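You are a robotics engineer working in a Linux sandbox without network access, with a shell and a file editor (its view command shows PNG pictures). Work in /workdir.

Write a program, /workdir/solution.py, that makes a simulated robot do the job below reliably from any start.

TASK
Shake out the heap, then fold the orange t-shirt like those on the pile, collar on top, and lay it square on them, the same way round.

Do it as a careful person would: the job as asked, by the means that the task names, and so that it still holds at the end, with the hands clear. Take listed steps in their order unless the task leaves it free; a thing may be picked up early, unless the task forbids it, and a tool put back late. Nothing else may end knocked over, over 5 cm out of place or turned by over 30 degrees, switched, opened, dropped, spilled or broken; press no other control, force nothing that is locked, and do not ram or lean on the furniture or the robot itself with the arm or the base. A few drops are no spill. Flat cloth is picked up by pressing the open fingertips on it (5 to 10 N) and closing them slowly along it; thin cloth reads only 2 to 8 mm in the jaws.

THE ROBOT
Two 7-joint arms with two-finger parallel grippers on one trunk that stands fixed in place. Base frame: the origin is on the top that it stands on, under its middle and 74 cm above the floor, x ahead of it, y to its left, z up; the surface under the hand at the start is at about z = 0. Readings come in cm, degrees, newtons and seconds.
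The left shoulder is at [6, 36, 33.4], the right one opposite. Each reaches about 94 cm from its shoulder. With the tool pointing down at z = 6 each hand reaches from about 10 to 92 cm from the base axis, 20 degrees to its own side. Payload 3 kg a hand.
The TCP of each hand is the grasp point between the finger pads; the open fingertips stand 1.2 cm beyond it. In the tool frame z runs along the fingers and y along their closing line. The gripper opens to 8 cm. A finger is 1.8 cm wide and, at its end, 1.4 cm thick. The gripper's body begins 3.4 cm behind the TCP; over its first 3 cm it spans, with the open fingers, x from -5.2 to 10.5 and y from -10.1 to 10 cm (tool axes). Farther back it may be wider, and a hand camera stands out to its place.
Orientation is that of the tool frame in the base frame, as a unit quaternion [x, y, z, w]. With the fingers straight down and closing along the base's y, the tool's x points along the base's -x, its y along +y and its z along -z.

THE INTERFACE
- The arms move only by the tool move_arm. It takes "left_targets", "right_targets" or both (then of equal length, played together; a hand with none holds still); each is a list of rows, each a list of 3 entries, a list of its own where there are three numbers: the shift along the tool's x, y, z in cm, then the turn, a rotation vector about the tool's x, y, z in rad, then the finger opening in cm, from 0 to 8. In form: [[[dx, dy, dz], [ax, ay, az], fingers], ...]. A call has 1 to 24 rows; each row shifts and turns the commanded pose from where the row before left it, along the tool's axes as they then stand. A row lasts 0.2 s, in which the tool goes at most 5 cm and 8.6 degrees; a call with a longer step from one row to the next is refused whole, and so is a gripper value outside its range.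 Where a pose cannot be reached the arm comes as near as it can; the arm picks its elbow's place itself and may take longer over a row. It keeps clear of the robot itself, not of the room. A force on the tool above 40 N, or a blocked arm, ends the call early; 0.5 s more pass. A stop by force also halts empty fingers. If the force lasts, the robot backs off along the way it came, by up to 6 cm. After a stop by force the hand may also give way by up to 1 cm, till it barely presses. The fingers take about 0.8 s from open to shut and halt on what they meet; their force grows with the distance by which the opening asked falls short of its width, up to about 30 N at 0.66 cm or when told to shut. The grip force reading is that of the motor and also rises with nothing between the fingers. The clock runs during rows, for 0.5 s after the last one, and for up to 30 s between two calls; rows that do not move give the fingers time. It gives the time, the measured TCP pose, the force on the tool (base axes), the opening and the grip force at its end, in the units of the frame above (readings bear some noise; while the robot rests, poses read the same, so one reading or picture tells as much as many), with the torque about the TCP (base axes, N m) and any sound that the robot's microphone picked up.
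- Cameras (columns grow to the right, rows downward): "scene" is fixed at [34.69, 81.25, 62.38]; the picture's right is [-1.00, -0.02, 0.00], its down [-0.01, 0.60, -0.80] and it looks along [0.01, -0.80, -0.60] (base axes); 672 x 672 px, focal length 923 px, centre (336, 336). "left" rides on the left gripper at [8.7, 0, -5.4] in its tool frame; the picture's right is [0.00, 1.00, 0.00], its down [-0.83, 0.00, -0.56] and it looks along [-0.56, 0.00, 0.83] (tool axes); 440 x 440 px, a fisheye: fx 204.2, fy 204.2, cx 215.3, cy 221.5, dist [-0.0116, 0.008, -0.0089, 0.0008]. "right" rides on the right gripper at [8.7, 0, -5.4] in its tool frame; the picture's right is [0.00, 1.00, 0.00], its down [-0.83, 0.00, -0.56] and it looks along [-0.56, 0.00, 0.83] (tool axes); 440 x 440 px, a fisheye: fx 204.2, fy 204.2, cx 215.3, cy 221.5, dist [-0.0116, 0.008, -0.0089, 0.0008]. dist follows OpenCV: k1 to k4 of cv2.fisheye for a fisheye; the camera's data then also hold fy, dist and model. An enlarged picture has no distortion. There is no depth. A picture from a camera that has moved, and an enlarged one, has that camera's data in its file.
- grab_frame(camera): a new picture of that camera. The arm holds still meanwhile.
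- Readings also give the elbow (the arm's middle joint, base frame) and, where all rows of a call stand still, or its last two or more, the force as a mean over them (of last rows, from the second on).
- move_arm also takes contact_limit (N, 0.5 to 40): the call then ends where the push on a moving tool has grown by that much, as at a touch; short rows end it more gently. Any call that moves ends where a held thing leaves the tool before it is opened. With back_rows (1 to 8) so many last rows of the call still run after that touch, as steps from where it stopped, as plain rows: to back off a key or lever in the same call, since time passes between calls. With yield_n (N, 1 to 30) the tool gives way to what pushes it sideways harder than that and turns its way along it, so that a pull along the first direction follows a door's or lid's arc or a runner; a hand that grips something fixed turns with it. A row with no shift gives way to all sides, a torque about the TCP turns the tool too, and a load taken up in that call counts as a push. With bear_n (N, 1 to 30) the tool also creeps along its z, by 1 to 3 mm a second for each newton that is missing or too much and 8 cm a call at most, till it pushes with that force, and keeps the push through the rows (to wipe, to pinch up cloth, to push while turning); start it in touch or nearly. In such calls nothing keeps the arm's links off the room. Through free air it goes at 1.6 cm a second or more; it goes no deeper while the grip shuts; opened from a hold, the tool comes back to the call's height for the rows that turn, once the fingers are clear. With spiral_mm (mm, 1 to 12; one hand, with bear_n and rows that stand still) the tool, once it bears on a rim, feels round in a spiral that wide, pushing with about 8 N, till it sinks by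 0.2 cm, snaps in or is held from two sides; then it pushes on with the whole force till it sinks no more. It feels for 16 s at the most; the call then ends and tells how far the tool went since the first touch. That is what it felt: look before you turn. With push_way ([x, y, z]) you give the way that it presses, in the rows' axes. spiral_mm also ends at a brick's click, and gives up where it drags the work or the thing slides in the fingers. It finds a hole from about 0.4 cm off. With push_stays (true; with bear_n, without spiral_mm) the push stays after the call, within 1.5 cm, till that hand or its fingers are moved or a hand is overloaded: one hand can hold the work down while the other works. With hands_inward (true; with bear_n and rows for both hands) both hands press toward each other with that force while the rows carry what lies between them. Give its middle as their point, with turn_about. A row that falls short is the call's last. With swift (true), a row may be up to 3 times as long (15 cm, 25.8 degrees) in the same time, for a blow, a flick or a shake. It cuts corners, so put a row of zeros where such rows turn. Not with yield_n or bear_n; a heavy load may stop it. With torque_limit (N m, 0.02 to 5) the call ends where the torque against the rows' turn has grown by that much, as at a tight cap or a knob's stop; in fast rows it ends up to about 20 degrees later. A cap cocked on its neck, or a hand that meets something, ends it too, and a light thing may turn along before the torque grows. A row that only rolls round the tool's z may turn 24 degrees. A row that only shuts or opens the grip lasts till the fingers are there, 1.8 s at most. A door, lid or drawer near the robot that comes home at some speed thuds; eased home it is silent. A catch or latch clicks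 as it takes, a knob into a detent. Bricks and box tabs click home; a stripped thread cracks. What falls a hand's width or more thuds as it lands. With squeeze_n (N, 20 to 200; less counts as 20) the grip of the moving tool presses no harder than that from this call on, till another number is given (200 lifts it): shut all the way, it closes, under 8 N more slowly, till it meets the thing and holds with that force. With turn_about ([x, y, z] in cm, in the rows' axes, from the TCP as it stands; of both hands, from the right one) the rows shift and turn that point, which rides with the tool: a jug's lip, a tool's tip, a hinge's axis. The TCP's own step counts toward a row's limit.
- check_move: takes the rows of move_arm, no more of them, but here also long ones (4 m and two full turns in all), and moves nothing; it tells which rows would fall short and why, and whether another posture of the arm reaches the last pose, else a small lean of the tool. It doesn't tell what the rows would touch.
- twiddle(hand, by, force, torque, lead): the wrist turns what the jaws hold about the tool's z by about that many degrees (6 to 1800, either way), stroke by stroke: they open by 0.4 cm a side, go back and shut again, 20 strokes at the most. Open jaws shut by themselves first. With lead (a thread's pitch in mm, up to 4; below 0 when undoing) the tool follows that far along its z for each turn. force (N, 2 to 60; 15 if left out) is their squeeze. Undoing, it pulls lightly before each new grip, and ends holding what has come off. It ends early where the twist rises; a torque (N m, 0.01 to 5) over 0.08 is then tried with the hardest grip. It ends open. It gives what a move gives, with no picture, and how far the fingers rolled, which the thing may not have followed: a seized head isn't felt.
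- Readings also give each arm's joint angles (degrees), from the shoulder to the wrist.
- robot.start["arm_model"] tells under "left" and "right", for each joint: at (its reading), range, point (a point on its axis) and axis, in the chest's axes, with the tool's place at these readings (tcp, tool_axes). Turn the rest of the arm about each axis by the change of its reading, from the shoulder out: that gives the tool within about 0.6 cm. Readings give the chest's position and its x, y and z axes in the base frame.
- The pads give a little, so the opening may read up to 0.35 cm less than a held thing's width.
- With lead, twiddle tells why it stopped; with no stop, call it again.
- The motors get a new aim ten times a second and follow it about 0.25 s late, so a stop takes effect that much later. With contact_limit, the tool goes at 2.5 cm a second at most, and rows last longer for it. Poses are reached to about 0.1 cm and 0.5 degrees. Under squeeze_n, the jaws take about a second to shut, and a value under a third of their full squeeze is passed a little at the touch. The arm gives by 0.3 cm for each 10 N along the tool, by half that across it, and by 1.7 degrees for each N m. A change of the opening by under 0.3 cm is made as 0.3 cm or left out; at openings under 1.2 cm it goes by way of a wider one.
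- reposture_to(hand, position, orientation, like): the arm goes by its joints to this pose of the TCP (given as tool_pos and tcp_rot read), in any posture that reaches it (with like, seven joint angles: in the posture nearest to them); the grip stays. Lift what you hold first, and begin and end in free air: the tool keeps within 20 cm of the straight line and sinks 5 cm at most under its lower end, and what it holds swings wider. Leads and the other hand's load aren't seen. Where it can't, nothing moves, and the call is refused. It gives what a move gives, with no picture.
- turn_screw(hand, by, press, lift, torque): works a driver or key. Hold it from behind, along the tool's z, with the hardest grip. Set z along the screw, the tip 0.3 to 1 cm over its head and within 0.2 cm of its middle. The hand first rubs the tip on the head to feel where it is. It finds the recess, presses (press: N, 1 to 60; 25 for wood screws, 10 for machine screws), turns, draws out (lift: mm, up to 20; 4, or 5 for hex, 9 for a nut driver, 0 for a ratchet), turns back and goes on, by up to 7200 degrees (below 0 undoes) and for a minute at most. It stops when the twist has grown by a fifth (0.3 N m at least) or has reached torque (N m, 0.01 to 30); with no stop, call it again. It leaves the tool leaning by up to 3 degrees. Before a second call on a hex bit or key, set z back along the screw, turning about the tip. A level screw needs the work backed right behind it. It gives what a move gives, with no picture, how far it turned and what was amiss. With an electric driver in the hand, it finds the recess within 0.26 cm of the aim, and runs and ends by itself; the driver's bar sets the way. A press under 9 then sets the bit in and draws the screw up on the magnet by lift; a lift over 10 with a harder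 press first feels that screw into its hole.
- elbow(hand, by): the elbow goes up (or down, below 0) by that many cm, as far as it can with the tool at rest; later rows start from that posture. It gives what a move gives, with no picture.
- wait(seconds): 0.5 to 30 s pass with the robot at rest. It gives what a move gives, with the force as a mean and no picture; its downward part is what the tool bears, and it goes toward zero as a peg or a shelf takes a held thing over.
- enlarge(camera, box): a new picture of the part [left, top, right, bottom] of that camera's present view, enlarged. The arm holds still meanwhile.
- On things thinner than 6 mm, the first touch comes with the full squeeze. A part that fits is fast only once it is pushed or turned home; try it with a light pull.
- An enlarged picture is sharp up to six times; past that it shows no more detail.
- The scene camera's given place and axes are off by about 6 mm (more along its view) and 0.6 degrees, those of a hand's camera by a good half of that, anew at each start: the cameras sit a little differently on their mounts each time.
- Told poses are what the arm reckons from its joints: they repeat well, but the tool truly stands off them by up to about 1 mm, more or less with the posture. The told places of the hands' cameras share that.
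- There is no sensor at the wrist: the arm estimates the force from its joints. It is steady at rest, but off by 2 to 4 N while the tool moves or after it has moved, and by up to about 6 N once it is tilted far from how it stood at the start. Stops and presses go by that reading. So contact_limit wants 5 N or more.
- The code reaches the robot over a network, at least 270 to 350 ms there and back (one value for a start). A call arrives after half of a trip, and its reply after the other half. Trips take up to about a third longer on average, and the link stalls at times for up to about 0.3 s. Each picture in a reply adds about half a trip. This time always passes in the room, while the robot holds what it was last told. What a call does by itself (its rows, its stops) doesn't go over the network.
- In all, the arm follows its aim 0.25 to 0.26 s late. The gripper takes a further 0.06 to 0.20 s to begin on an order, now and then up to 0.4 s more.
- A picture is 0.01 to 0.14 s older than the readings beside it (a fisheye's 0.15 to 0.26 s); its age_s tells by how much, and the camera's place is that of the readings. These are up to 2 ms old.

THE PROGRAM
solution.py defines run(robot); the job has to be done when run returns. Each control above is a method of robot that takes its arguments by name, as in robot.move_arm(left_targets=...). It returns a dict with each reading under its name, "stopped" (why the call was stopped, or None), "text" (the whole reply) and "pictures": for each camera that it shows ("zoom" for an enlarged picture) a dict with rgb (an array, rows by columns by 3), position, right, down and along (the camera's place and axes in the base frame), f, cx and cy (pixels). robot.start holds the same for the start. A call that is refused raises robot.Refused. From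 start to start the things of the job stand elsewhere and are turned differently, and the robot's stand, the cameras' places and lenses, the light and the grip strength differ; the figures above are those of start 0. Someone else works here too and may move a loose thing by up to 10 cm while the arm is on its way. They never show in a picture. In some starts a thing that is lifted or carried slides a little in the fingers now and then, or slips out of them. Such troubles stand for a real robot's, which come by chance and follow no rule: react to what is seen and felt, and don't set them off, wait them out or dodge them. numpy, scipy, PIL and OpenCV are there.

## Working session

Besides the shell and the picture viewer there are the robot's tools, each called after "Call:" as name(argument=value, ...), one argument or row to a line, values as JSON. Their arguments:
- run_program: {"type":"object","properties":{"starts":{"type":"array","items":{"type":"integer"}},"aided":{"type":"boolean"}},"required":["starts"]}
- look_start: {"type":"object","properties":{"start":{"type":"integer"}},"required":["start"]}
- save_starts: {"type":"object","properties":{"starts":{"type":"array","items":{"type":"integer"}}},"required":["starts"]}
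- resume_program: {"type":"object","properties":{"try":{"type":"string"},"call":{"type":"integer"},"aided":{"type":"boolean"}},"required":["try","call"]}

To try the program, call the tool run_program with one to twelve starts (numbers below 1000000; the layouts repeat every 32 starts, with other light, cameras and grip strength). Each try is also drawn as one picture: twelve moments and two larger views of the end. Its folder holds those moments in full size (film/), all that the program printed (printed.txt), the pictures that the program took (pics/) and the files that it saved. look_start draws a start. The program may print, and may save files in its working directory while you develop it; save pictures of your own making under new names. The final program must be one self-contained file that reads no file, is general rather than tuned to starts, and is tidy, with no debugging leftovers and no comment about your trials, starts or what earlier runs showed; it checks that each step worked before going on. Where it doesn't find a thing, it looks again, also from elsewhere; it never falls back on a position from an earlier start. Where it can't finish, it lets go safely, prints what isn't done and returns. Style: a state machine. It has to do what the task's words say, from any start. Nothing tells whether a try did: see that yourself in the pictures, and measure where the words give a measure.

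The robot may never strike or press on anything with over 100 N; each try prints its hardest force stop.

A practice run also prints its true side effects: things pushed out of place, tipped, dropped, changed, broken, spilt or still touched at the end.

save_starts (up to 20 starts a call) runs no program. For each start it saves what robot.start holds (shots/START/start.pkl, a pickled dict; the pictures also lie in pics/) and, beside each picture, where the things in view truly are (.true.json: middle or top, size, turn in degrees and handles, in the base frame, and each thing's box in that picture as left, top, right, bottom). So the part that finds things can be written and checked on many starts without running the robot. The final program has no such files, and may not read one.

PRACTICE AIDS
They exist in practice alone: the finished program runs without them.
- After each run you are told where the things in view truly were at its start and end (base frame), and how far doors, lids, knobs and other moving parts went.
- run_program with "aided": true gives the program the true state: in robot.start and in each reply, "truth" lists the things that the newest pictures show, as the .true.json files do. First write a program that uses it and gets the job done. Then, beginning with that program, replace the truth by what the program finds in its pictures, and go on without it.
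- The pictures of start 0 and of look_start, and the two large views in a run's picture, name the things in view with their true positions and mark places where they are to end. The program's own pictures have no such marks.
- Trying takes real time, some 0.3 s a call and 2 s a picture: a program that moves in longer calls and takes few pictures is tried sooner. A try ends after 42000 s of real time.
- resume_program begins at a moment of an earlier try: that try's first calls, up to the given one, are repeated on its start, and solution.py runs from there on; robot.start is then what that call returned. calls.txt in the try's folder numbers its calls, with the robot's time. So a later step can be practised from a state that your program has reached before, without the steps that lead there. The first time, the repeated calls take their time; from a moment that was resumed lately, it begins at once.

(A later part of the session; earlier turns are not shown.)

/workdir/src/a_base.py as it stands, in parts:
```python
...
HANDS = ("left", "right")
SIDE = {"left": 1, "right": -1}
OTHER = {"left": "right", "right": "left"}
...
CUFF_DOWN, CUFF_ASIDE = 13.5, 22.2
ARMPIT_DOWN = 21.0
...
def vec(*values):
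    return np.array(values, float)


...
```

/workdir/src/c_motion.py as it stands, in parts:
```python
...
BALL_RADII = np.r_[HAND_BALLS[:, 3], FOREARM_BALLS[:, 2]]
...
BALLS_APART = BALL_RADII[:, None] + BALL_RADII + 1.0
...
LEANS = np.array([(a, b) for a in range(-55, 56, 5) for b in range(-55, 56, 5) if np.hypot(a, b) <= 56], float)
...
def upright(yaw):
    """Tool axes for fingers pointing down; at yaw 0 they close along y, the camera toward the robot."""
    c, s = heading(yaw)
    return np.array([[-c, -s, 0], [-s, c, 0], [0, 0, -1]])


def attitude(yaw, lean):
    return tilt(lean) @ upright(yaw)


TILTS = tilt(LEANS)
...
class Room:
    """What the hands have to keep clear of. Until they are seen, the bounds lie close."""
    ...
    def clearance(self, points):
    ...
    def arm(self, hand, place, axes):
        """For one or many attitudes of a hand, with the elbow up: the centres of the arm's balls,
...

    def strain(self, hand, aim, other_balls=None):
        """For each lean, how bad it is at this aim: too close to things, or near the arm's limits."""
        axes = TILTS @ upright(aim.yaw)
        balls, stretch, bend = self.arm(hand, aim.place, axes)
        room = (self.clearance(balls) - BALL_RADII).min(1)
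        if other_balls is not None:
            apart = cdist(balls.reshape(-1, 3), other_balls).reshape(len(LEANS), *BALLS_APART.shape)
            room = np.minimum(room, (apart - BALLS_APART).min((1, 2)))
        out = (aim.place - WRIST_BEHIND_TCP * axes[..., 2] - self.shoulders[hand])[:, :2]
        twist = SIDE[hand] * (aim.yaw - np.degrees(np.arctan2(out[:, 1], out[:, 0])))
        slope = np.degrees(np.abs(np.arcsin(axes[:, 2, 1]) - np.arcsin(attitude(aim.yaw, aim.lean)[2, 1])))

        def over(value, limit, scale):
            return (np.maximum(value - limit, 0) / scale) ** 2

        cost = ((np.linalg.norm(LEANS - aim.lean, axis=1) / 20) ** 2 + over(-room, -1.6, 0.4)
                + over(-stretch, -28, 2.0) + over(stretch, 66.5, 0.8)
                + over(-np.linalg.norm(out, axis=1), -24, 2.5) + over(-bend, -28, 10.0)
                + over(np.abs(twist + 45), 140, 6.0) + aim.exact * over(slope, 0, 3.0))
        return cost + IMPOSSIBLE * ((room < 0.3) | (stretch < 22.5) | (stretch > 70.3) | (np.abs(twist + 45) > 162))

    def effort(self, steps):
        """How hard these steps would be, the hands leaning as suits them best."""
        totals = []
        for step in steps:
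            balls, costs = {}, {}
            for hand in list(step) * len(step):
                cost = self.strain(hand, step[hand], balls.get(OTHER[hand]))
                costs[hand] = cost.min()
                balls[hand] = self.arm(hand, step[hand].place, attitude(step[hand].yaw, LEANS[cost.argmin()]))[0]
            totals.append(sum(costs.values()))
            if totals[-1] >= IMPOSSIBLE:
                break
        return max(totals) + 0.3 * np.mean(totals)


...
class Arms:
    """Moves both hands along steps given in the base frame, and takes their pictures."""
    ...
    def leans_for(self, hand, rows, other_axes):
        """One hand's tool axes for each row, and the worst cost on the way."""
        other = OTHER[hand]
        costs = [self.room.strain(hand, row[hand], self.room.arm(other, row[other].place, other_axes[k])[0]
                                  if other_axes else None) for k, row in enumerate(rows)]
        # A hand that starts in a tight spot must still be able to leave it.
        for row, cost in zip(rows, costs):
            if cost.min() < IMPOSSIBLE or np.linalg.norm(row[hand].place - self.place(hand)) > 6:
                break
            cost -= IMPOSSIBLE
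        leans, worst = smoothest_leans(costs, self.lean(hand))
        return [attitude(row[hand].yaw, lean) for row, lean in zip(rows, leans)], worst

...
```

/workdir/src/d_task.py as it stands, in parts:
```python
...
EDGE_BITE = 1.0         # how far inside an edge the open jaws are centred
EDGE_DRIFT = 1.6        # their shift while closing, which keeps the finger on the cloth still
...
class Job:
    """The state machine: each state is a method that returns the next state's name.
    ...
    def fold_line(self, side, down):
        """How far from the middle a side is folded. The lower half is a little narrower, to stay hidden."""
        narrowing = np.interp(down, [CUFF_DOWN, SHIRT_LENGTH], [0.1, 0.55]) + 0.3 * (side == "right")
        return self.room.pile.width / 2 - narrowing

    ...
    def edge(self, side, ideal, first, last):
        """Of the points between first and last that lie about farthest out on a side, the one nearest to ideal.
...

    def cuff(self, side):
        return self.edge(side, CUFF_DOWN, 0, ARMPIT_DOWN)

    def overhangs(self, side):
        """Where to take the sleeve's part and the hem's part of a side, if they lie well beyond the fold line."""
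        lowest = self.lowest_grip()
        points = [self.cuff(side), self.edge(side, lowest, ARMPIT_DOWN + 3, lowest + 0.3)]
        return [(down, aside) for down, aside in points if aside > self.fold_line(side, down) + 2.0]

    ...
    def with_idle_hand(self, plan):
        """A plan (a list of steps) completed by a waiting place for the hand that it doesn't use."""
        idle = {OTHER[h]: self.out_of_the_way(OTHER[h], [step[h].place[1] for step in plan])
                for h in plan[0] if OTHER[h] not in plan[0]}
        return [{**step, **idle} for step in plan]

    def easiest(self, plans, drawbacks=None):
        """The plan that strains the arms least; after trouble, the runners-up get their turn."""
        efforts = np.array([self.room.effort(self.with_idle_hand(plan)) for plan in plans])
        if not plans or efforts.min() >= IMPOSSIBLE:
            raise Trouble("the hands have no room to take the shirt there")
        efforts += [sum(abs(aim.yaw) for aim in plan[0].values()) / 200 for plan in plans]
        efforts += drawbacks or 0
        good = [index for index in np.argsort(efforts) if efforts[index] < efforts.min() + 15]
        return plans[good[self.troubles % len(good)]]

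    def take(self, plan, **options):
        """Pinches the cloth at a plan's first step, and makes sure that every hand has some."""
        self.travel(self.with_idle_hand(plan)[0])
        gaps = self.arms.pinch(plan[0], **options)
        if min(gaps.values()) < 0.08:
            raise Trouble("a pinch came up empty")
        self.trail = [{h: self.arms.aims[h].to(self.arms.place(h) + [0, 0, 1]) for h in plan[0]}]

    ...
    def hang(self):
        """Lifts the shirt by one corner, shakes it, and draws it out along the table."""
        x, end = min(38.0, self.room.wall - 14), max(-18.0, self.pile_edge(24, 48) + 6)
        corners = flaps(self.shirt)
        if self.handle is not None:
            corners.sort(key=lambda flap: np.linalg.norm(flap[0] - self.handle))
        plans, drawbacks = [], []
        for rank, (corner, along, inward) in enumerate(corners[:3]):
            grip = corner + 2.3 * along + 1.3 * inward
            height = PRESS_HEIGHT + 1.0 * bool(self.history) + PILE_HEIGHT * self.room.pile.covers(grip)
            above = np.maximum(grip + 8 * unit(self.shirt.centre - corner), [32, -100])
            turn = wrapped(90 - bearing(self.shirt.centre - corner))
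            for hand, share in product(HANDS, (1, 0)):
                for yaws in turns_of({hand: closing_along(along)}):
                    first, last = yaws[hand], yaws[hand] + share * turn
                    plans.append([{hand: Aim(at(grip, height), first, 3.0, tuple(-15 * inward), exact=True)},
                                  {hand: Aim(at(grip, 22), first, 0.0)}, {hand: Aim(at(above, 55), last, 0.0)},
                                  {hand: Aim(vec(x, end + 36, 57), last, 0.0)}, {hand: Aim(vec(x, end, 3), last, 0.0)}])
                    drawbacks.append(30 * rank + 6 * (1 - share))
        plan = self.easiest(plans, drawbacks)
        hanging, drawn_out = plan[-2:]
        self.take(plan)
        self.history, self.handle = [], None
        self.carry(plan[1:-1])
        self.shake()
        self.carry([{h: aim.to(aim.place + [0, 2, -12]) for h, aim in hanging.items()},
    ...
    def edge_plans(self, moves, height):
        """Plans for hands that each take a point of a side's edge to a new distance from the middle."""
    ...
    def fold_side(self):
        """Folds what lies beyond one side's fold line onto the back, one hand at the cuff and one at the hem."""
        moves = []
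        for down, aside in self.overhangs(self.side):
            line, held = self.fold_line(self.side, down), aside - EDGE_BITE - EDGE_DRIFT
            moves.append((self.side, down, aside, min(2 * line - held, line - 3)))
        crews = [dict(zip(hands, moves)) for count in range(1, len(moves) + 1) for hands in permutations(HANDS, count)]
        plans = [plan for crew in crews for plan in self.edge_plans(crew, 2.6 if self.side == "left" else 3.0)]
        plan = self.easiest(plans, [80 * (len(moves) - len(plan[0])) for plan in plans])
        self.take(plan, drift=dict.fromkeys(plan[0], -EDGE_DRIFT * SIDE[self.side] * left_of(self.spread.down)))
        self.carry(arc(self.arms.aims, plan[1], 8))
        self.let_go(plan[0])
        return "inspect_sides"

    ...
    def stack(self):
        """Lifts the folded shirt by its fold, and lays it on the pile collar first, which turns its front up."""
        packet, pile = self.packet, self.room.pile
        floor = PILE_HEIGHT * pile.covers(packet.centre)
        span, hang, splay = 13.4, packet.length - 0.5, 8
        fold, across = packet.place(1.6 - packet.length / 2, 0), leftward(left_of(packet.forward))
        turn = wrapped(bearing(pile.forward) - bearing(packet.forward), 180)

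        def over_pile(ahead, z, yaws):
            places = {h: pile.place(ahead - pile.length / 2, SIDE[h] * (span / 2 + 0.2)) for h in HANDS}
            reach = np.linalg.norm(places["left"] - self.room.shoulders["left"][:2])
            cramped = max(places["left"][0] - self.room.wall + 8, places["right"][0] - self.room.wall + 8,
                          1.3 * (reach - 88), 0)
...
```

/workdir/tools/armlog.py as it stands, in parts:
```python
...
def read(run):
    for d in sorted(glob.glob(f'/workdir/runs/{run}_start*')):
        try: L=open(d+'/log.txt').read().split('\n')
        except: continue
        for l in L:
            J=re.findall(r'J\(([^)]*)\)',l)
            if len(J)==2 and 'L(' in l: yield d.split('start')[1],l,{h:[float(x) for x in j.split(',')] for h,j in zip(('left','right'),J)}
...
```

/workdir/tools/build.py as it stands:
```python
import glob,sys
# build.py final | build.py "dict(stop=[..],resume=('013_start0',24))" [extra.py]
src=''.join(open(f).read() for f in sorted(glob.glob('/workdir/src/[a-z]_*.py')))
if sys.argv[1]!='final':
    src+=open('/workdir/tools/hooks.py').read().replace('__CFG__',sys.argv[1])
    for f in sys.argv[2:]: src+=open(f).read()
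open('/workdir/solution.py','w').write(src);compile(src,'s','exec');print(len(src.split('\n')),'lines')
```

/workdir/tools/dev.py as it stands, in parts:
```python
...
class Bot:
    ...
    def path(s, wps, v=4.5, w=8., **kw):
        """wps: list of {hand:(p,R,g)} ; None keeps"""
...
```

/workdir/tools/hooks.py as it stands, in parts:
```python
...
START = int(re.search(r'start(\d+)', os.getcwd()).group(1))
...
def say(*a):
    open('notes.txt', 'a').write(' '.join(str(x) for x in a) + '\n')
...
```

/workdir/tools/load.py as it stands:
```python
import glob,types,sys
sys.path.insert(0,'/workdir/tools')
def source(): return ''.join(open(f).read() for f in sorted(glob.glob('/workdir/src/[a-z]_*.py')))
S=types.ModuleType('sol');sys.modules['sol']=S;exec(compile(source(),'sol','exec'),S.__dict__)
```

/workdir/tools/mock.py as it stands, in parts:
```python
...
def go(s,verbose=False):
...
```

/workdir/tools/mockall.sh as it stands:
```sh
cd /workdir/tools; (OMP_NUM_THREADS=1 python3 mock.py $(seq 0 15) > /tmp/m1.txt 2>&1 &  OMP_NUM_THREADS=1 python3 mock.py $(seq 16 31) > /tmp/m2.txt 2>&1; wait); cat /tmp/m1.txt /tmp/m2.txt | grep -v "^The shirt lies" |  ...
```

```bash
cd /workdir/tools; cat > /tmp/d.py <<'E'
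import sys; sys.path.insert(0,'/workdir/tools')
import mock,traceback,numpy as np
from load import S
o=S.Job.easiest
def e(self,plans,dr=None):
    p=o(self,plans,dr)
    if self.state in sys.argv[2:]:
        ef=[self.room.effort(self.with_idle_hand(q)) for q in plans]
        print(self.state,'efforts',sorted((round(a+b),round(a),[(h[0],round(x.yaw)) for h,x in q[0].items()]) for a,b,q in zip(ef,dr or [0]*999,plans))[:6])
        for st in (p[0],p[-1]): print('    ',{h:(a.place,round(a.yaw)) for h,a in st.items()})
    return p
S.Job.easiest=e
op=S.Arms.plan
def pl(self,rows,hands):
    try: return op(self,rows,hands)
    except S.Trouble:
        print('FAILED',[f.name for f in traceback.extract_stack()][-5:])
        for r in rows: print('   ',{h:(a.place,round(a.yaw)) for h,a in r.items()},round(self.room.effort([r])))
        raise
S.Arms.plan=pl
mock.go(int(sys.argv[1]),True)
E
OMP_NUM_THREADS=1 python3 /tmp/d.py 11 fold_side turn_over | cut -c1-330 & OMP_NUM_THREADS=1 python3 /tmp/d.py 2 stack > /tmp/o2.txt; wait; grep -v "hang\|shake_\|turn_ov\|draw_" /tmp/o2.txt | cut -c1-330
```

```text
turn_over efforts [(8, 8, [('l', -135), ('r', -45)]), (8, 8, [('l', 45), ('r', 135)]), (10, 10, [('l', 45), ('r', -45)]), (13, 13, [('l', -135), ('r', 135)]), (16, 8, [('l', -135), ('r', -45)]), (16, 8, [('l', 45), ('r', 135)])]
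     {'left': (array([21.6, 14.4,  2.3]), -135), 'right': (array([ 21.5, -14.4,   2.3]), -45)}
     {'left': (array([37.7, 13.6,  2.6]), -135), 'right': (array([ 37.7, -13.6,   2.6]), -45)}
fold_side efforts [(54, 54, [('l', -180), ('r', 0)]), (70, 70, [('l', 0), ('r', 0)]), (81, 1, [('r', 0)]), (81, 1, [('r', 180)]), (82, 2, [('l', -180)]), (82, 2, [('l', 0)])]
     {'left': (array([25.7, 19.9,  2.3]), -180), 'right': (array([41.9, 13.6,  2.3]), 0)}
     {'left': (array([25.7, -3.8,  2.6]), -180), 'right': (array([41.9,  1.9,  2.6]), 0)}
FAILED ['fold_side', 'take', 'pinch', 'move', 'pl']
    {'left': (array([25.7, 19.9,  9.9]), -180), 'right': (array([41.9, 13.6,  9.9]), 0)} 18
    {'left': (array([25.7, 19.9,  6.8]), -180), 'right': (array([41.9, 13.6,  6.8]), 0)} 19
    {'left': (array([25.7, 19.9,  3.7]), -180), 'right': (array([41.9, 13.6,  3.7]), 0)} 156
    {'left': (array([25.7, 19.9,  3. ]), -180), 'right': (array([41.9, 13.6,  3. ]), 0)} 124
    {'left': (array([25.7, 19.9,  2.3]), -180), 'right': (array([41.9, 13.6,  2.3]), 0)} 60
fold_side: the left hand has no room for its next move
11 wall 50 ['fold_s', 'recove'] 12 T 9.0 top 12,-1 L 34  rows 408 calls 52 cpu 9 | hang.pin.l(10,-20) open.rel.l(-10,-20) open.rel.r(-10,20) over.pin.l(-25,-25) over.pin.r(30,-30) eves.pin.l(25,0) eves.pin.r(25,0) eves.rel.l(25,0) eves.rel.r(25,0)
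    hang pin left [32.3 19.9  2.6] cam dir [-0.4  0.9] lean [ 10. -20.]
    hang rel left [ 36.  -18.    3.1] cam dir [-0.4  0.9] lean [-0. -0.]
    shake_open pin left [36.  22.3  2.6] cam dir [-0.   0.9] lean [ -0. -20.]
    shake_open pin right [ 36.  -16.4   2.6] cam dir [-0.  -0.9] lean [-0. 20.]
    shake_open rel left [39.  20.3  7.1] cam dir [-0.   0.9] lean [-10. -20.]
    shake_open rel right [ 39.  -20.3   7.1] cam dir [-0.  -0.9] lean [-10.  20.]
    turn_over pin left [21.8 12.4  3.1] cam dir [0.6 0.6] lean [-25. -25.]
    turn_over pin right [ 23.8 -14.4   3.1] cam dir [-0.5  0.5] lean [ 30. -30.]
    turn_over rel left [37.7 13.6  2.7] cam dir [0.7 0.7] lean [  0. -15.]
    turn_over rel right [ 37.7 -13.6   2.7] cam dir [-0.7  0.7] lean [ 0. 15.]
    draw_sleeves pin left [26.5 16.1  3.1] cam dir [-0.9 -0. ] lean [25. -0.]
    draw_sleeves pin right [ 26.6 -16.2   3.1] cam dir [-0.9 -0. ] lean [25. -0.]
    draw_sleeves rel left [25.6 19.1  2.7] cam dir [-0.9 -0. ] lean [25. -0.]
    draw_sleeves rel right [ 25.7 -21.1   2.7] cam dir [-0.9 -0. ] lean [25. -0.]
stack efforts [(8, 8, [('l', -90), ('r', 90)]), (10, 4, [('l', -90), ('r', 90)]), (16, 16, [('l', -90), ('r', -90)]), (17, 4, [('l', -90), ('r', 90)]), (23, 16, [('l', -90), ('r', -90)]), (24, 4, [('l', -90), ('r', 90)])]
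     {'left': (array([38.8,  5.7,  2.8]), -90), 'right': (array([38.7, -7.7,  2.8]), 90)}
     {'left': (array([ 30.2, -34.8,   7.4]), -65), 'right': (array([ 36. , -47.3,   7.4]), 115)}
The shirt lies folded on the pile.
    fold_side pin left [57.5 11.9  2.8] cam dir [-1.  0.] lean [-0.  0.]
    fold_side pin right [32.6 18.2  2.9] cam dir [ 1. -0.] lean [-10.   0.]
    fold_side rel left [57.5  2.4  2.7] cam dir [-1.  0.] lean [-0. -0.]
    fold_side rel right [32.8 -3.   2.7] cam dir [1. 0.] lean [-10.  15.]
    fold_side pin left [ 32.7 -20.2   2.9] cam dir [-1.  0.] lean [-5.  0.]
    fold_side pin right [ 57.3 -13.9   2.9] cam dir [-1.  0.] lean [5. 0.]
    fold_side rel left [32.9  1.4  3.1] cam dir [-1.  0.] lean [  0. -10.]
    fold_side rel right [57.1 -4.2  3.1] cam dir [-1.  0.] lean [  0. -30.]
    fold_hem pin left [56.8  5.7  3.7] cam dir [-0.9  0.5] lean [-5. 10.]
    fold_hem pin right [57.3 -8.4  4.2] cam dir [-0.9  0.4] lean [  5. -20.]
    fold_hem rel left [32.2  5.7  4.3] cam dir [-0.8  0.5] lean [20. 10.]
    fold_hem rel right [32.2 -8.   4.3] cam dir [-0.7  0.3] lean [ 30. -25.]
    stack pin left [36.6  5.7  4. ] cam dir [0. 1.] lean [10.  0.]
    stack pin right [36.6 -9.2  4.3] cam dir [-0.  -0.9] lean [ 10. -30.]
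    stack rel left [ 30.2 -34.8   7.5] cam dir [-0.4  0.9] lean [-0. 10.]
    stack rel right [ 36.  -47.4   7.4] cam dir [ 0.4 -0.9] lean [-45. -25.]
```

```bash
cd /workdir; python3 - <<'E'
p='src/c_motion.py'; s=open(p).read()
s=s.replace('''    def strain(self, hand, aim, other_balls=None):
        """For each lean, how bad it is at this aim: too close to things, or near the arm's limits."""
        axes = TILTS @ upright(aim.yaw)
        balls, stretch, bend = self.arm(hand, aim.place, axes)
        room = (self.clearance(balls) - BALL_RADII).min(1)
        if other_balls is not None:
            apart = cdist(balls.reshape(-1, 3), other_balls).reshape(len(LEANS), *BALLS_APART.shape)
            room = np.minimum(room, (apart - BALLS_APART).min((1, 2)))
''','''    def strain(self, hand, step, other_axes=None):
        """For each lean of a hand, how bad it is at this step: too close to things, or near the arm's limits.

        While the other hand's axes are not settled, this one only goes half the way to make room for it.
        """
        aim, other, settled = step[hand], step[OTHER[hand]], other_axes is not None
        axes = TILTS @ upright(aim.yaw)
        balls, stretch, bend = self.arm(hand, aim.place, axes)
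        other_balls = self.arm(OTHER[hand], other.place, other_axes if settled else attitude(other.yaw, other.lean))[0]
        apart = cdist(balls.reshape(-1, 3), other_balls).reshape(len(LEANS), *BALLS_APART.shape)
        apart = (apart - BALLS_APART).min((1, 2))
        room = np.minimum((self.clearance(balls) - BALL_RADII).min(1), apart if settled else np.inf)
''')
s=s.replace('''                + over(np.abs(twist + 45), 140, 6.0) + aim.exact * over(slope, 0, 3.0))''','''                + over(np.abs(twist + 45), 140, 6.0) + aim.exact * over(slope, 0, 3.0) + over(-apart, -1.6, 6.0))''')
s=s.replace('''            balls, costs = {}, {}
            for hand in list(step) * len(step):
                cost = self.strain(hand, step[hand], balls.get(OTHER[hand]))
                costs[hand] = cost.min()
                balls[hand] = self.arm(hand, step[hand].place, attitude(step[hand].yaw, LEANS[cost.argmin()]))[0]
''','''            axes, costs = {}, {}
            for hand in ("left", "right", "left"):
                cost = self.strain(hand, step, axes.get(OTHER[hand]))
                costs[hand], axes[hand] = cost.min(), attitude(step[hand].yaw, LEANS[cost.argmin()])
''')
s=s.replace('''        other = OTHER[hand]
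        costs = [self.room.strain(hand, row[hand], self.room.arm(other, row[other].place, other_axes[k])[0]
                                  if other_axes else None) for k, row in enumerate(rows)]
''','''        costs = [self.room.strain(hand, row, other_axes and other_axes[k]) for k, row in enumerate(rows)]
''')
open(p,'w').write(s)
p='src/d_task.py'; s=open(p).read()
s=s.replace('''    def cuff(self, side):
        return self.edge(side, CUFF_DOWN, 0, ARMPIT_DOWN)

    def overhangs(self, side):''','''    def cuff(self, side, down=CUFF_DOWN):
        return self.edge(side, down, 0, ARMPIT_DOWN)

    def overhangs(self, side, cuff_down=CUFF_DOWN):''')
s=s.replace("points = [self.cuff(side), self.edge(","points = [self.cuff(side, cuff_down), self.edge(")
a=s.index("        moves = []\n        for down, aside in self.overhangs(self.side):"); b=s.index("        self.take(plan, drift=dict.fromkeys(plan[0], -EDGE_DRIFT * SIDE[self.side]")
s=s[:a]+'''        plans, drawbacks = [], []
        for higher in (0, 2.5):
            moves = []
            for down, aside in self.overhangs(self.side, CUFF_DOWN - higher):
                line, held = self.fold_line(self.side, down), aside - EDGE_BITE - EDGE_DRIFT
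                moves.append((self.side, down, aside, min(2 * line - held, line - 3)))
            for hands in [("left",), ("right",), *permutations(HANDS)][:2 * len(moves)]:
                for plan in self.edge_plans(dict(zip(hands, moves)), 2.6 if self.side == "left" else 3.0):
                    plans.append(plan)
                    drawbacks.append(2 * higher + 60 * (len(moves) - len(hands)))
        plan = self.easiest(plans, drawbacks)
'''+s[b:]
s=s.replace("if efforts[index] < efforts.min() + 15]","if efforts[index] < efforts.min() + 10 + 20 * self.troubles]")
s=s.replace("span, hang, splay = 13.4, packet.length - 0.5, 8","span, hang, splay = np.clip(packet.width - 3, 13.4, 15), packet.length - 0.5, 8")
open(p,'w').write(s)
E
cd tools; OMP_NUM_THREADS=1 python3 /tmp/d.py 11 fold_side fold_hem | cut -c1-330 & OMP_NUM_THREADS=1 python3 /tmp/d.py 2 stack > /tmp/o2.txt; wait; grep -v "hang\|shake_\|turn_ov\|draw_" /tmp/o2.txt | cut -c1-330
```

```text
fold_side efforts [(11, 11, [('r', 180), ('l', 0)]), (18, 13, [('r', 180), ('l', 0)]), (20, 15, [('r', 0), ('l', 0)]), (61, 1, [('r', 0)]), (61, 1, [('r', 180)]), (62, 2, [('l', -180)])]
     {'right': (array([25.7, 19.9,  2.3]), 180), 'left': (array([41.9, 13.6,  2.3]), 0)}
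     {'right': (array([25.7, -3.8,  2.6]), 180), 'left': (array([41.9,  1.9,  2.6]), 0)}
fold_side efforts [(24, 19, [('l', -180), ('r', 0)]), (24, 19, [('l', 0), ('r', 0)]), (61, 1, [('l', -180)]), (61, 1, [('l', 0)]), (65, 5, [('r', 0)]), (65, 5, [('r', 180)])]
     {'left': (array([ 23.1, -23.1,   2.3]), 0), 'right': (array([ 41.9, -15.5,   2.3]), 0)}
     {'left': (array([23.2,  3.8,  3. ]), 0), 'right': (array([42. , -3.4,  3. ]), 0)}
fold_hem efforts [(17, 8, [('l', -42), ('r', 138)]), (19, 10, [('l', -138), ('r', 42)]), (19, 10, [('l', -42), ('r', -42)]), (24, 15, [('l', -222), ('r', -42)]), (24, 15, [('l', -222), ('r', 138)]), (25, 16, [('l', -28), ('r', -28)])]
     {'left': (array([40.2,  6.2,  2.7]), -42), 'right': (array([38.8, -8.2,  2.7]), 138)}
     {'left': (array([34.1,  5.7,  4.2]), -42), 'right': (array([34. , -7.9,  4.2]), 138)}
The shirt lies folded on the pile.
11 wall 50 ['stack', 'check'] 18 T 9.0 top 12,-1 L 34  rl lr rows 777 calls 90 cpu 14 | hang.pin.l(10,-20) open.rel.l(-10,-20) open.rel.r(-10,20) over.pin.l(-25,-25) over.pin.r(30,-30) eves.pin.l(25,0) eves.pin.r(25,0) eves.rel.l(25,0) eves.rel.r(25,0) side.pin.r(-40,0) side.rel.r(-35,0) side.rel.l(-20,-15) _hem.pin.r(10,-25) _h
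    hang pin left [32.3 19.9  2.6] cam dir [-0.4  0.9] lean [ 10. -20.]
    hang rel left [ 36.  -18.    3.1] cam dir [-0.4  0.9] lean [-0. -0.]
    shake_open pin left [36.  22.3  2.6] cam dir [-0.   0.9] lean [ -0. -20.]
    shake_open pin right [ 36.  -16.4   2.6] cam dir [-0.  -0.9] lean [-0. 20.]
    shake_open rel left [39.  20.3  7.1] cam dir [-0.   0.9] lean [-10. -20.]
    shake_open rel right [ 39.  -20.3   7.1] cam dir [-0.  -0.9] lean [-10.  20.]
    turn_over pin left [21.8 12.4  3.1] cam dir [0.6 0.6] lean [-25. -25.]
    turn_over pin right [ 23.8 -14.4   3.1] cam dir [-0.5  0.5] lean [ 30. -30.]
    turn_over rel left [37.7 13.6  2.7] cam dir [0.7 0.7] lean [  0. -15.]
    turn_over rel right [ 37.7 -13.6   2.7] cam dir [-0.7  0.7] lean [ 0. 15.]
    draw_sleeves pin left [26.5 16.1  3.1] cam dir [-0.9 -0. ] lean [25. -0.]
    draw_sleeves pin right [ 26.6 -16.2   3.1] cam dir [-0.9 -0. ] lean [25. -0.]
    draw_sleeves rel left [25.6 19.1  2.7] cam dir [-0.9 -0. ] lean [25. -0.]
    draw_sleeves rel right [ 25.7 -21.1   2.7] cam dir [-0.9 -0. ] lean [25. -0.]
    fold_side pin left [41.9 12.   2.8] cam dir [-1.  0.] lean [-0. -0.]
    fold_side pin right [24.2 18.3  3.1] cam dir [ 0.8 -0. ] lean [-40.  -0.]
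    fold_side rel left [41.9  1.9  2.7] cam dir [-1.  0.] lean [-0. -5.]
    fold_side rel right [25.6 -3.8  2.7] cam dir [ 0.8 -0. ] lean [-35.  -0.]
    fold_side pin left [ 22.6 -21.5   3. ] cam dir [-1.  0.] lean [-15.   0.]
    fold_side pin right [ 42.1 -13.7   3.1] cam dir [-1.  0.] lean [5. 5.]
    fold_side rel left [23.2  3.8  3.1] cam dir [-0.9  0. ] lean [-20. -15.]
    fold_side rel right [42.  -3.3  3.1] cam dir [-1.  0.] lean [-0. 10.]
    fold_hem pin left [39.7  5.6  3.6] cam dir [-0.7  0.7] lean [5. 5.]
    fold_hem pin right [39.9 -8.6  4.1] cam dir [ 0.7 -0.6] lean [ 10. -25.]
    fold_hem rel left [34.1  5.7  4.3] cam dir [-0.7  0.7] lean [15.  5.]
    fold_hem rel right [34.1 -7.9  4.3] cam dir [ 0.6 -0.5] lean [ 20. -30.]
    stack pin left [29.6  5.7  4. ] cam dir [-0.  1.] lean [10.  0.]
    stack pin right [30.  -9.4  4.6] cam dir [-0.1 -0.9] lean [ 15. -30.]
    stack rel left [ 25.4 -33.4   7.5] cam dir [0.4 0.9] lean [20. 10.]
    stack rel right [ 19.4 -45.9   7.4] cam dir [-0.5 -0.7] lean [ 15. -40.]
stack efforts [(8, 8, [('l', -90), ('r', 90)]), (10, 4, [('l', -90), ('r', 90)]), (16, 16, [('l', -90), ('r', -90)]), (17, 4, [('l', -90), ('r', 90)]), (22, 16, [('l', -90), ('r', -90)]), (24, 4, [('l', -90), ('r', 90)])]
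     {'left': (array([38.8,  5.7,  2.8]), -90), 'right': (array([38.7, -7.7,  2.8]), 90)}
     {'left': (array([ 30.2, -34.8,   7.4]), -65), 'right': (array([ 36. , -47.4,   7.4]), 115)}
The shirt lies folded on the pile.
    fold_side pin left [57.5 11.9  2.8] cam dir [-1.  0.] lean [-0. -0.]
    fold_side pin right [32.6 18.2  2.9] cam dir [-1.  0.] lean [-10.   0.]
    fold_side rel left [57.5  2.4  2.7] cam dir [-1.  0.] lean [0. 0.]
    fold_side rel right [32.8 -3.   2.7] cam dir [-1. -0.] lean [-10.  15.]
    fold_side pin left [ 32.5 -20.2   2.9] cam dir [-1.  0.] lean [-10.  -0.]
    fold_side pin right [ 57.1 -13.9   2.8] cam dir [-1.  0.] lean [-0.  0.]
    fold_side rel left [32.9  1.4  3.1] cam dir [-1.  0.] lean [ -0. -10.]
    fold_side rel right [57.1 -4.2  3.1] cam dir [-1.  0.] lean [ -0. -30.]
    fold_hem pin left [56.8  5.7  3.7] cam dir [-0.9  0.5] lean [-5. 10.]
    fold_hem pin right [57.3 -8.4  4.2] cam dir [-0.9  0.4] lean [  5. -20.]
    fold_hem rel left [32.2  5.7  4.3] cam dir [-0.8  0.5] lean [20. 10.]
    fold_hem rel right [32.2 -8.   4.3] cam dir [-0.7  0.3] lean [ 30. -25.]
    stack pin left [36.6  5.7  4. ] cam dir [0. 1.] lean [10.  0.]
    stack pin right [36.6 -9.2  4.3] cam dir [-0.  -0.9] lean [ 10. -30.]
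    stack rel left [ 30.2 -34.8   7.5] cam dir [-0.4  0.9] lean [-10.  15.]
    stack rel right [ 36.1 -47.4   7.5] cam dir [ 0.4 -0.9] lean [30.  5.]
```

```bash
cd /workdir; time bash tools/mockall.sh 420 | sed 's/over.rel[^ ]* //g; s/_hem.rel[^ ]* //g; s/rows.*|/|/'
```

```text
0 wall 65 ['stack', 'check'] 18 T 10.2 top 19,-1 L 41  rl lr | side.rel.r(0,-25) tack.pin.r(10,-30) tack.rel.r(25,-20)
1 wall 65 ['stack', 'check'] 18 T 10.2 top 19,-1 L 41  rl lr | side.rel.r(0,-25) tack.pin.r(10,-30) tack.rel.l(20,15) tack.rel.r(25,-30)
2 wall 65 ['stack', 'check'] 18 T 10.2 top 19,-1 L 41  rl lr | hang.pin.l(10,-20) side.rel.r(0,-30) tack.pin.r(10,-30) tack.rel.r(30,5)
3 wall 75 ['stack', 'check'] 18 T 12.7 top 22,-1 L 41  rl lr | _hem.pin.r(15,-20) tack.pin.r(10,-30)
4 wall 70 ['stack', 'check'] 18 T 12.7 top 22,-1 L 41  rl lr | _hem.pin.r(10,-25) tack.pin.r(10,-30)
5 wall 65 ['stack', 'check'] 18 T 10.2 top 19,-1 L 41  rl lr | side.rel.r(0,-25) tack.pin.r(10,-30) tack.rel.r(15,-20)
6 wall 75 ['stack', 'check'] 18 T 12.7 top 22,-1 L 41  rl lr | _hem.pin.r(15,-20) tack.pin.r(10,-30) tack.rel.l(20,25)
7 wall 65 ['stack', 'check'] 18 T 10.2 top 19,2 L 41  rl lr | _hem.pin.l(10,20) tack.pin.r(10,-30) tack.rel.r(15,-20)
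8 wall 70 ['stack', 'check'] 18 T 12.7 top 22,2 L 41  rl lr | _hem.pin.r(10,-25) tack.pin.r(10,-30) tack.rel.l(30,25) tack.rel.r(25,-20)
9 wall 55 ['stack', 'check'] 18 T 9.0 top 12,-1 L 39  rl lr | hang.pin.l(20,-10) over.pin.l(25,25) over.pin.r(-20,20) eves.pin.l(25,0) eves.pin.r(25,0) eves.rel.l(25,0) eves.rel.r(25,0) _hem.pin.r(10,-25) tack.pin.r(15,-30) tack.rel.l(30,20) tack.rel.r(-20,-15)
10 wall 60 ['stack', 'check'] 18 T 9.0 top 14,-1 L 41  rl lr | _hem.pin.r(10,-25) tack.pin.r(10,-30) tack.rel.l(15,40) tack.rel.r(25,20)
11 wall 50 ['stack', 'check'] 18 T 9.0 top 12,-1 L 34  rl lr | hang.pin.l(10,-20) open.rel.l(-10,-20) open.rel.r(-10,20) over.pin.l(-25,-25) over.pin.r(30,-30) eves.pin.l(25,0) eves.pin.r(25,0) eves.rel.l(25,0) eves.rel.r(25,0) side.pin.r(-40,0) side.rel.r(-35,0) side.rel.l(-20,-15) _hem.pin.r(10,-25) tack.pin.r(15,-30) tack.rel.l(20,10) tack.rel.r(15,-40)
12 wall 75 ['stack', 'check'] 18 T 12.7 top 22,-1 L 41  rl lr | _hem.pin.r(15,-20) tack.pin.r(10,-30) tack.rel.l(-15,25)
13 wall 65 ['stack', 'check'] 18 T 10.2 top 19,-1 L 41  rl lr | tack.pin.r(10,-30) tack.rel.r(20,-15)
14 wall 75 ['stack', 'check'] 18 T 12.7 top 22,10 L 41  rl lr | open.pin.l(0,-25) _hem.pin.r(20,-20) tack.pin.r(15,-30) tack.rel.r(25,-20)
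15 wall 75 ['stack', 'check'] 18 T 12.7 top 22,-1 L 41  rl lr | _hem.pin.r(15,-20) tack.pin.r(10,-30) tack.rel.l(15,20)
16 wall 70 ['stack', 'check'] 18 T 12.7 top 22,4 L 41  rl lr | open.pin.l(0,-25) _hem.pin.r(10,-25) _hem.rel.r(20,-30)
17 wall 65 ['stack', 'check'] 18 T 10.2 top 19,-1 L 41  rl lr | side.rel.r(0,-25) tack.pin.r(10,-30) tack.rel.r(20,-25)
18 wall 55 ['stack', 'check'] 18 T 9.0 top 12,4 L 39  rl lr | over.pin.l(25,25) over.pin.r(-20,20) eves.pin.l(30,0) eves.rel.l(30,0) _hem.pin.l(10,20) tack.pin.r(15,-30) tack.rel.r(35,-5)
19 wall 65 ['stack', 'check'] 18 T 10.2 top 19,-1 L 41  rl lr | side.rel.r(0,-25) tack.pin.r(10,-30)
20 wall 65 ['stack', 'check'] 18 T 10.2 top 19,-1 L 41  rl lr | side.rel.r(0,-25) tack.pin.r(10,-30) tack.rel.l(15,20)
21 wall 65 ['stack', 'check'] 18 T 10.2 top 19,1 L 41  rl lr | _hem.pin.r(10,-25) tack.pin.r(10,-30) tack.rel.l(25,15) tack.rel.r(30,-15)
22 wall 75 ['stack', 'check'] 18 T 12.7 top 22,-1 L 41  rl lr | _hem.pin.r(15,-20) tack.pin.r(10,-30)
23 wall 75 ['stack', 'check'] 18 T 12.7 top 22,-1 L 41  rl lr | _hem.pin.r(15,-20) tack.pin.r(10,-30) tack.rel.r(20,-15)
24 wall 75 ['stack', 'check'] 18 T 12.7 top 22,1 L 41  rl lr | _hem.pin.r(15,-20) tack.pin.r(10,-30) tack.rel.r(20,-25)
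25 wall 65 ['stack', 'check'] 18 T 10.2 top 19,-1 L 41  rl lr | side.rel.r(0,-30) tack.pin.r(10,-30) tack.rel.r(15,-20)
26 wall 65 ['stack', 'check'] 18 T 10.2 top 19,-1 L 41  rl lr | side.rel.r(0,-25) tack.pin.r(10,-30) tack.rel.r(20,-30)
27 wall 75 ['stack', 'check'] 18 T 12.7 top 22,-1 L 41  rl lr | _hem.pin.r(15,-20) tack.pin.r(10,-30) tack.rel.l(10,20)
28 wall 75 ['stack', 'check'] 18 T 12.7 top 22,-1 L 41  rl lr | _hem.pin.r(15,-20) tack.pin.r(10,-30)
29 wall 50 ['stack', 'check'] 18 T 9.0 top 12,-1 L 34  rl lr | hang.pin.l(15,-20) open.rel.l(-10,-20) open.rel.r(-10,20) over.pin.l(-25,-25) over.pin.r(30,-30) eves.pin.l(25,0) eves.pin.r(25,0) eves.rel.l(25,0) eves.rel.r(25,0) side.pin.r(-40,0) side.rel.r(-35,0) side.rel.l(-20,-15) _hem.pin.r(10,-25) tack.pin.r(15,-30) tack.rel.l(10,20) tack.rel.r(30,-10)
30 wall 55 ['stack', 'check'] 18 T 9.0 top 12,13 L 39  rl rl | open.pin.l(0,-25) open.rel.l(-10,-20) over.pin.l(30,30) over.pin.r(-20,20) eves.pin.l(40,0) eves.rel.l(40,0) _hem.pin.l(10,20) tack.pin.r(15,-30) tack.rel.r(40,-20)
31 wall 75 ['stack', 'check'] 18 T 12.7 top 22,-1 L 41  rl lr | _hem.pin.r(15,-20) tack.pin.r(10,-30)
real	3m9.519s
user	6m8.604s
sys	0m4.583s
```

```bash
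cd /workdir/tools; cat > /tmp/e.py <<'E'
import sys; sys.path.insert(0,'/workdir/tools')
from load import S; import numpy as np
np.set_printoptions(precision=1,suppress=True,linewidth=200)
R=S.Room({'left':S.vec(6,36,33.4),'right':S.vec(6,-36,33.4)},wall=75)
def gap(x,span,ll,lr,z=2):
    a=R.arm('left',S.vec(x,span/2,z),S.attitude(-90,ll));b=R.arm('right',S.vec(x,-span/2,z),S.attitude(90,lr))
    D=S.cdist(a[0],b[0])-S.BALLS_APART;i=np.unravel_index(D.argmin(),D.shape)
    print(x,span,ll,lr,'gap %.1f'%D.min(),(int(i[0]),int(i[1])),'bend %.0f %.0f'%(a[2],b[2]),a[0][i[0]],b[0][i[1]])
print(len(S.BALL_RADII))
for x in(32,38,43):
  for ll,lr in(((10,8),(10,-8)),((10,15),(10,-15)),((10,20),(10,-20)),((10,0),(10,-30)),((20,10),(20,-10)),((0,8),(0,-8)),((20,15),(20,-15))): gap(x,13.8,ll,lr)
E
python3 /tmp/e.py; grep -h "would\|meet" /workdir/runs/02[13]_*/log.txt | sed 's/F([^)]*)//g' | cut -c1-330
```

```text
22
32 13.8 (10, 8) (10, -8) gap -4.1 (20, 20) bend 13 13 [25.7  3.6 24.8] [25.7 -3.6 24.8]
32 13.8 (10, 15) (10, -15) gap -3.1 (20, 20) bend 13 13 [27.6  4.1 25.3] [27.6 -4.1 25.3]
32 13.8 (10, 20) (10, -20) gap -1.9 (20, 20) bend 12 12 [29.5  4.8 25.6] [29.5 -4.8 25.6]
32 13.8 (10, 0) (10, -30) gap 2.8 (3, 20) bend 17 12 [35.6  6.9 22.4] [34.  -7.1 25.8]
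32 13.8 (20, 10) (20, -10) gap -4.1 (20, 20) bend 24 24 [30.3  3.6 25.6] [30.3 -3.6 25.6]
32 13.8 (0, 8) (0, -8) gap -4.9 (20, 20) bend -2 -2 [22.1  3.2 23.4] [22.1 -3.2 23.4]
32 13.8 (20, 15) (20, -15) gap -2.8 (20, 20) bend 23 23 [31.6  4.3 25.7] [31.6 -4.3 25.7]
38 13.8 (10, 8) (10, -8) gap -3.9 (20, 20) bend 17 17 [31.7  3.7 24.8] [31.7 -3.7 24.8]
38 13.8 (10, 15) (10, -15) gap -3.1 (20, 20) bend 16 16 [33.6  4.2 25.3] [33.6 -4.2 25.3]
38 13.8 (10, 20) (10, -20) gap -1.5 (20, 20) bend 16 16 [35.1  5.  25.6] [35.1 -5.  25.6]
38 13.8 (10, 0) (10, -30) gap 2.8 (20, 20) bend 22 18 [30.2  4.  24.4] [38.4 -7.5 25.9]
38 13.8 (20, 10) (20, -10) gap -3.7 (20, 20) bend 30 30 [36.2  3.9 25.6] [36.2 -3.9 25.6]
38 13.8 (0, 8) (0, -8) gap -2.2 (20, 20) bend 5 5 [27.3  4.6 23.2] [27.3 -4.6 23.2]
38 13.8 (20, 15) (20, -15) gap -2.2 (20, 20) bend 28 28 [37.3  4.6 25.8] [37.3 -4.6 25.8]
43 13.8 (10, 8) (10, -8) gap -3.6 (20, 20) bend 22 22 [36.6  3.9 24.8] [36.6 -3.9 24.8]
43 13.8 (10, 15) (10, -15) gap -2.7 (20, 20) bend 20 20 [38.4  4.4 25.3] [38.4 -4.4 25.3]
43 13.8 (10, 20) (10, -20) gap -1.1 (20, 20) bend 20 20 [39.8  5.2 25.6] [39.8 -5.2 25.6]
43 13.8 (10, 0) (10, -30) gap 2.4 (20, 20) bend 26 22 [35.3  3.7 24.4] [42.9 -7.7 25.9]
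43 13.8 (20, 10) (20, -10) gap -3.3 (20, 20) bend 34 34 [41.1  4.  25.6] [41.1 -4.  25.6]
43 13.8 (0, 8) (0, -8) gap -2.8 (20, 20) bend 8 8 [32.5  4.3 23.3] [32.5 -4.3 23.3]
43 13.8 (20, 15) (20, -15) gap -1.7 (20, 20) bend 33 33 [42.1  4.8 25.8] [42.1 -4.8 25.8]
50 fold_side move_arm t=122.0 n=14 L(51.7,8.6,20.6) g4.86 Fz-1.0 J(-32,16,64,129,-21,46) R(32.7,2.8,22.4) g4.9 Fz0.1 J(39,-5,17,143,-5,40)  [('right hand out of reach, approached as far as the arm can', 'row 10 (row 10: the arm would meet the other arm; short by 4.1 cm and 0.0 degrees)')]
108 stack move_arm t=268.9 n=13 L(35.3,-28.6,15.7) g0.8 Fz1.5 J(35,44,37,91,-29,50) R(37.7,-41.7,15.3) g0.38 Fz-0.8 J(37,-21,-55,162,-14,44)  [('left hand out of reach, approached as far as the arm can', 'row 8 (row 8: the arm would meet the other arm; short by 0.5 cm and 0.0 degrees)')]
59 fold_side move_arm t=154.8 n=18 L(45.7,0.4,36.5) g7.41 Fz0.3 J(-14,-5,54,116,6,68) R(59.5,-11.4,12.9) g3.48 Fz0.4 J(-16,33,42,114,-26,48)  [('left hand out of reach, approached as far as the arm can', 'row 11 (row 11: the arm would meet the other arm; short by 2.2 cm and 3.0 degrees)')]
65 fold_side move_arm t=170.0 n=22 L(35.4,-20.6,13.1) g3.51 Fz0.2 J(11,51,60,104,-52,58) R(38.0,-29.6,35.9) g7.49 Fz-1.5 J(-121,49,124,143,1,83)  [('right hand out of reach, approached as far as the arm can', 'row 10 (row 10: the arm would meet the other arm; short by 1.1 cm and 2.0 degrees)')]
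72 fold_side move_arm t=190.2 n=20 L(45.7,-4.0,35.8) g7.41 Fz0.8 J(-8,4,54,112,-2,67) R(59.6,-11.6,12.9) g3.48 Fz0.5 J(-35,48,63,114,-46,54)  [('left hand out of reach, approached as far as the arm can', 'row 13 (row 13: the arm would meet the other arm; short by 1.2 cm and 1.0 degrees)')]
73 inspect_sides move_arm t=191.9 n=17 L(45.7,-4.0,35.8) g3.51 Fz1.1 J(-8,4,54,111,-2,68) R(59.6,-11.6,13.0) g3.48 Fz0.5 J(-35,48,63,114,-46,54)  [('left hand out of reach, approached as far as the arm can', 'row 1 (row 1: the arm would meet the other arm; short by 0.0 cm and 3.0 degrees)')]
91 stack move_arm t=256.6 n=21 L(44.6,-27.3,28.1) g0.7 Fz-1.1 J(37,35,27,83,-15,56) R(47.8,-41.5,28.5) g0.33 Fz0.2 J(1,-18,-10,145,2,54)  [('left hand out of reach, approached as far as the arm can', 'row 19 (row 19: the arm would meet the other arm; short by 1.2 cm and 2.0 degrees)')]
79 fold_side move_arm t=208.9 n=8 L(28.5,-1.7,7.4) g0.35 Fz-0.3 J(88,16,-26,145,14,26) R(52.3,-0.4,4.6) g0.6 Fz1.1 J(38,33,-1,118,0,29)  [('left hand out of reach, approached as far as the arm can', 'row 6 (row 6: the arm would meet the other arm; short by 2.2 cm and 4.0 degrees)')]
51 fold_side move_arm t=135.4 n=14 L(55.5,19.4,20.7) g4.9 Fz1.7 J(122,-26,-102,130,-34,49) R(36.3,11.4,22.5) g4.85 Fz-0.7 J(18,13,40,122,-11,48)  [('right hand out of reach, approached as far as the arm can', 'row 10 (row 10: the arm would meet the other arm; short by 4.2 cm and 5.0 degrees)')]
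68 fold_side move_arm t=183.2 n=18 L(46.7,7.0,35.9) g7.45 Fz2.5 J(14,-9,20,124,4,66) R(60.5,-4.1,13.0) g3.5 Fz1.1 J(-6,39,40,104,-28,53)  [('left hand out of reach, approached as far as the arm can', 'row 11 (row 11: the arm would meet the other arm; short by 1.3 cm and 2.0 degrees)')]
78 fold_side move_arm t=211.4 n=8 L(37.7,-8.0,5.6) g0.33 Fz1.6 J(22,32,30,126,-32,30) R(60.4,-1.6,3.2) g0.35 Fz-2.5 J(14,46,19,100,-17,42)  [('left hand out of reach, approached as far as the arm can', 'row 2 (row 2: the arm would meet the other arm; short by 1.4 cm and 0.0 degrees)')]
81 inspect_sides move_arm t=228.5 n=20 L(41.0,-4.3,21.0) g4.62 Fz-0.4 J(12,10,36,127,-3,48) R(60.6,-4.8,12.9) g2.95 Fz-2.6 J(2,37,28,102,-1,54)  [('left hand out of reach, approached as far as the arm can', 'row 11 (row 11: the arm would meet the other arm; short by 0.4 cm and 2.0 degrees)')]
82 inspect_sides move_arm t=230.1 n=20 L(41.0,-4.3,21.0) g6.33 Fz-0.1 J(12,10,36,127,-3,48) R(60.6,-4.8,12.9) g2.95 Fz-2.7 J(2,37,28,102,-1,54)  [('left hand out of reach, approached as far as the arm can', 'row 1 (row 1: the arm would meet the other arm; short by 1.0 cm and 6.0 degrees)')]
87 fold_side move_arm t=246.7 n=21 L(47.7,4.1,37.9) g7.7 Fz1.4 J(9,-4,27,115,5,72) R(58.5,-4.3,13.0) g3.45 Fz-1.3 J(-3,31,34,115,-21,38)  [('left hand out of reach, approached as far as the arm can', 'row 13 (row 13: the arm would meet the other arm; short by 0.8 cm and 5.0 degrees)')]
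88 fold_side move_arm t=248.7 n=21 L(47.7,3.9,37.7) g6.5 Fz1.3 J(9,-4,27,115,5,72) R(58.5,-4.3,13.0) g3.45 Fz-1.3 J(-9,34,40,113,-24,42)  [('left hand out of reach, approached as far as the arm can', 'row 1 (row 1: the arm would meet the other arm; short by 0.8 cm and 5.0 degrees)')]
53 fold_side move_arm t=154.7 n=8 L(33.9,-6.8,7.3) g0.24 Fz-0.6 J(71,23,-13,132,19,30) R(60.5,1.2,3.8) g0.42 Fz-0.2 J(45,44,-11,100,14,38)  [('left hand out of reach, approached as far as the arm can', 'row 2 (row 2: the arm would meet the other arm; short by 0.5 cm and 0.0 degrees)')]
59 fold_side move_arm t=174.8 n=21 L(44.8,3.3,32.8) g6.8 Fz-0.1 J(68,-7,-27,127,-4,60) R(61.0,-1.0,12.8) g3.52 Fz0.8 J(-10,43,46,104,-36,46)  [('left hand out of reach, approached as far as the arm can', 'row 17 (row 17: the arm would meet the other arm; short by 0.7 cm and 4.0 degrees)')]
60 fold_side move_arm t=175.8 n=20 L(44.8,3.4,32.8) g6.2 Fz-0.1 J(68,-7,-27,127,-4,60) R(61.0,-1.0,12.9) g3.52 Fz-0.4 J(-11,43,47,106,-35,44)  [('left hand out of reach, approached as far as the arm can', 'row 1 (row 1: the arm would meet the other arm; short by 1.0 cm and 6.0 degrees)')]
61 inspect_sides move_arm t=177.9 n=10 L(44.9,3.5,33.0) g4.0 Fz-1.5 J(68,-7,-27,126,-2,62) R(58.3,-3.3,15.7) g4.0 Fz-0.5 J(-21,43,58,109,-36,54)  [('left hand out of reach, approached as far as the arm can', 'row 2 (row 2: the arm would meet the other arm; short by 0.4 cm and 4.0 degrees)')]
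70 fold_side move_arm t=205.0 n=14 L(57.1,10.1,20.7) g4.9 Fz-0.6 J(-26,22,55,120,-25,49) R(36.5,3.7,22.6) g4.84 Fz-0.5 J(-2,0,55,135,-0,44)  [('right hand out of reach, approached as far as the arm can', 'row 10 (row 10: the arm would meet the other arm; short by 4.5 cm and 5.0 degrees)')]
86 fold_side move_arm t=248.3 n=18 L(47.5,0.4,36.7) g7.39 Fz-0.6 J(18,-0,22,113,2,70) R(61.2,-12.8,12.9) g3.53 Fz0.3 J(-10,32,34,112,-21,48)  [('left hand out of reach, approached as far as the arm can', 'row 11 (row 11: the arm would meet the other arm; short by 2.7 cm and 3.0 degrees)')]
120 stack move_arm t=357.2 n=12 L(48.0,-33.9,8.0) g0.78 Fz0.6 J(52,59,10,73,-12,27) R(49.3,-47.2,7.4) g0.62 Fz2.6 J(-8,15,-6,144,-11,24)  [('left hand out of reach, approached as far as the arm can', 'row 12 (row 12: the arm would meet the other arm; short by 1.0 cm and 0.0 degrees)')]
78 stack move_arm t=210.5 n=15 L(25.6,-31.2,8.1) g0.7  J(56,43,18,103,-17,22) R(27.6,-44.1,7.5) g0.85  J(24,4,-52,164,26,50)  [('left hand out of reach, approached as far as the arm can', "row 15 (row 15: the arm would meet the robot's body; short by 0.8 cm and 0.0 degrees)")]
79 stack move_arm t=212.2 n=9 L(25.4,-31.2,7.9) g1.2  J(55,43,19,102,-16,23) R(27.6,-44.2,7.4) g1.25  J(22,8,-51,161,30,56)  [('left hand out of reach, approached as far as the arm can', "row 1 (row 1: the arm would meet the robot's body; short by 0.8 cm and 5.0 degrees)")]
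96 stack move_arm t=245.8 n=17 L(22.0,-37.9,8.4) g0.42  J(38,64,46,84,-16,36) R(25.9,-50.4,7.3) g0.7  J(-42,-1,4,167,11,38)  [('left hand out of reach, approached as far as the arm can', "row 17 (row 17: the arm would meet the robot's body; short by 1.4 cm and 0.0 degrees)")]
95 stack move_arm t=244.3 n=16 L(25.1,-32.5,9.1) g0.73  J(45,48,31,98,-19,30) R(29.2,-45.2,8.4) g0.54  J(-26,0,-2,162,17,48)  [('left hand out of reach, approached as far as the arm can', "row 15 (row 15: the arm would meet the robot's body; short by 0.8 cm and 2.0 degrees)")]
```

```bash
cd /workdir; cat > tools/x_var.py <<'E'
SWIFT_LAY = START in (381, 382, 353, 355, 368)
SHAKE_BY_HEM = START not in (361, 382, 352, 355, 366)
LOOSE = START in (381, 361, 352, 359, 355, 368)
say('variant swift', SWIFT_LAY, 'shake', SHAKE_BY_HEM, 'loose', LOOSE)
def setup(job, spy):
    inner = job.stack
    def stack():
        if LOOSE and not job.troubles: BALLS_APART[20, 20] -= 5
        try: return inner()
        finally: BALLS_APART[20, 20] = 11.4
    job.stack = stack
E
python3 tools/build.py "dict(limit={'hang':1,'recover':4,'shake_open':3,'stack':2,'fold_side':5},real=6600)" tools/x_var.py
```

```text
1394 lines
```

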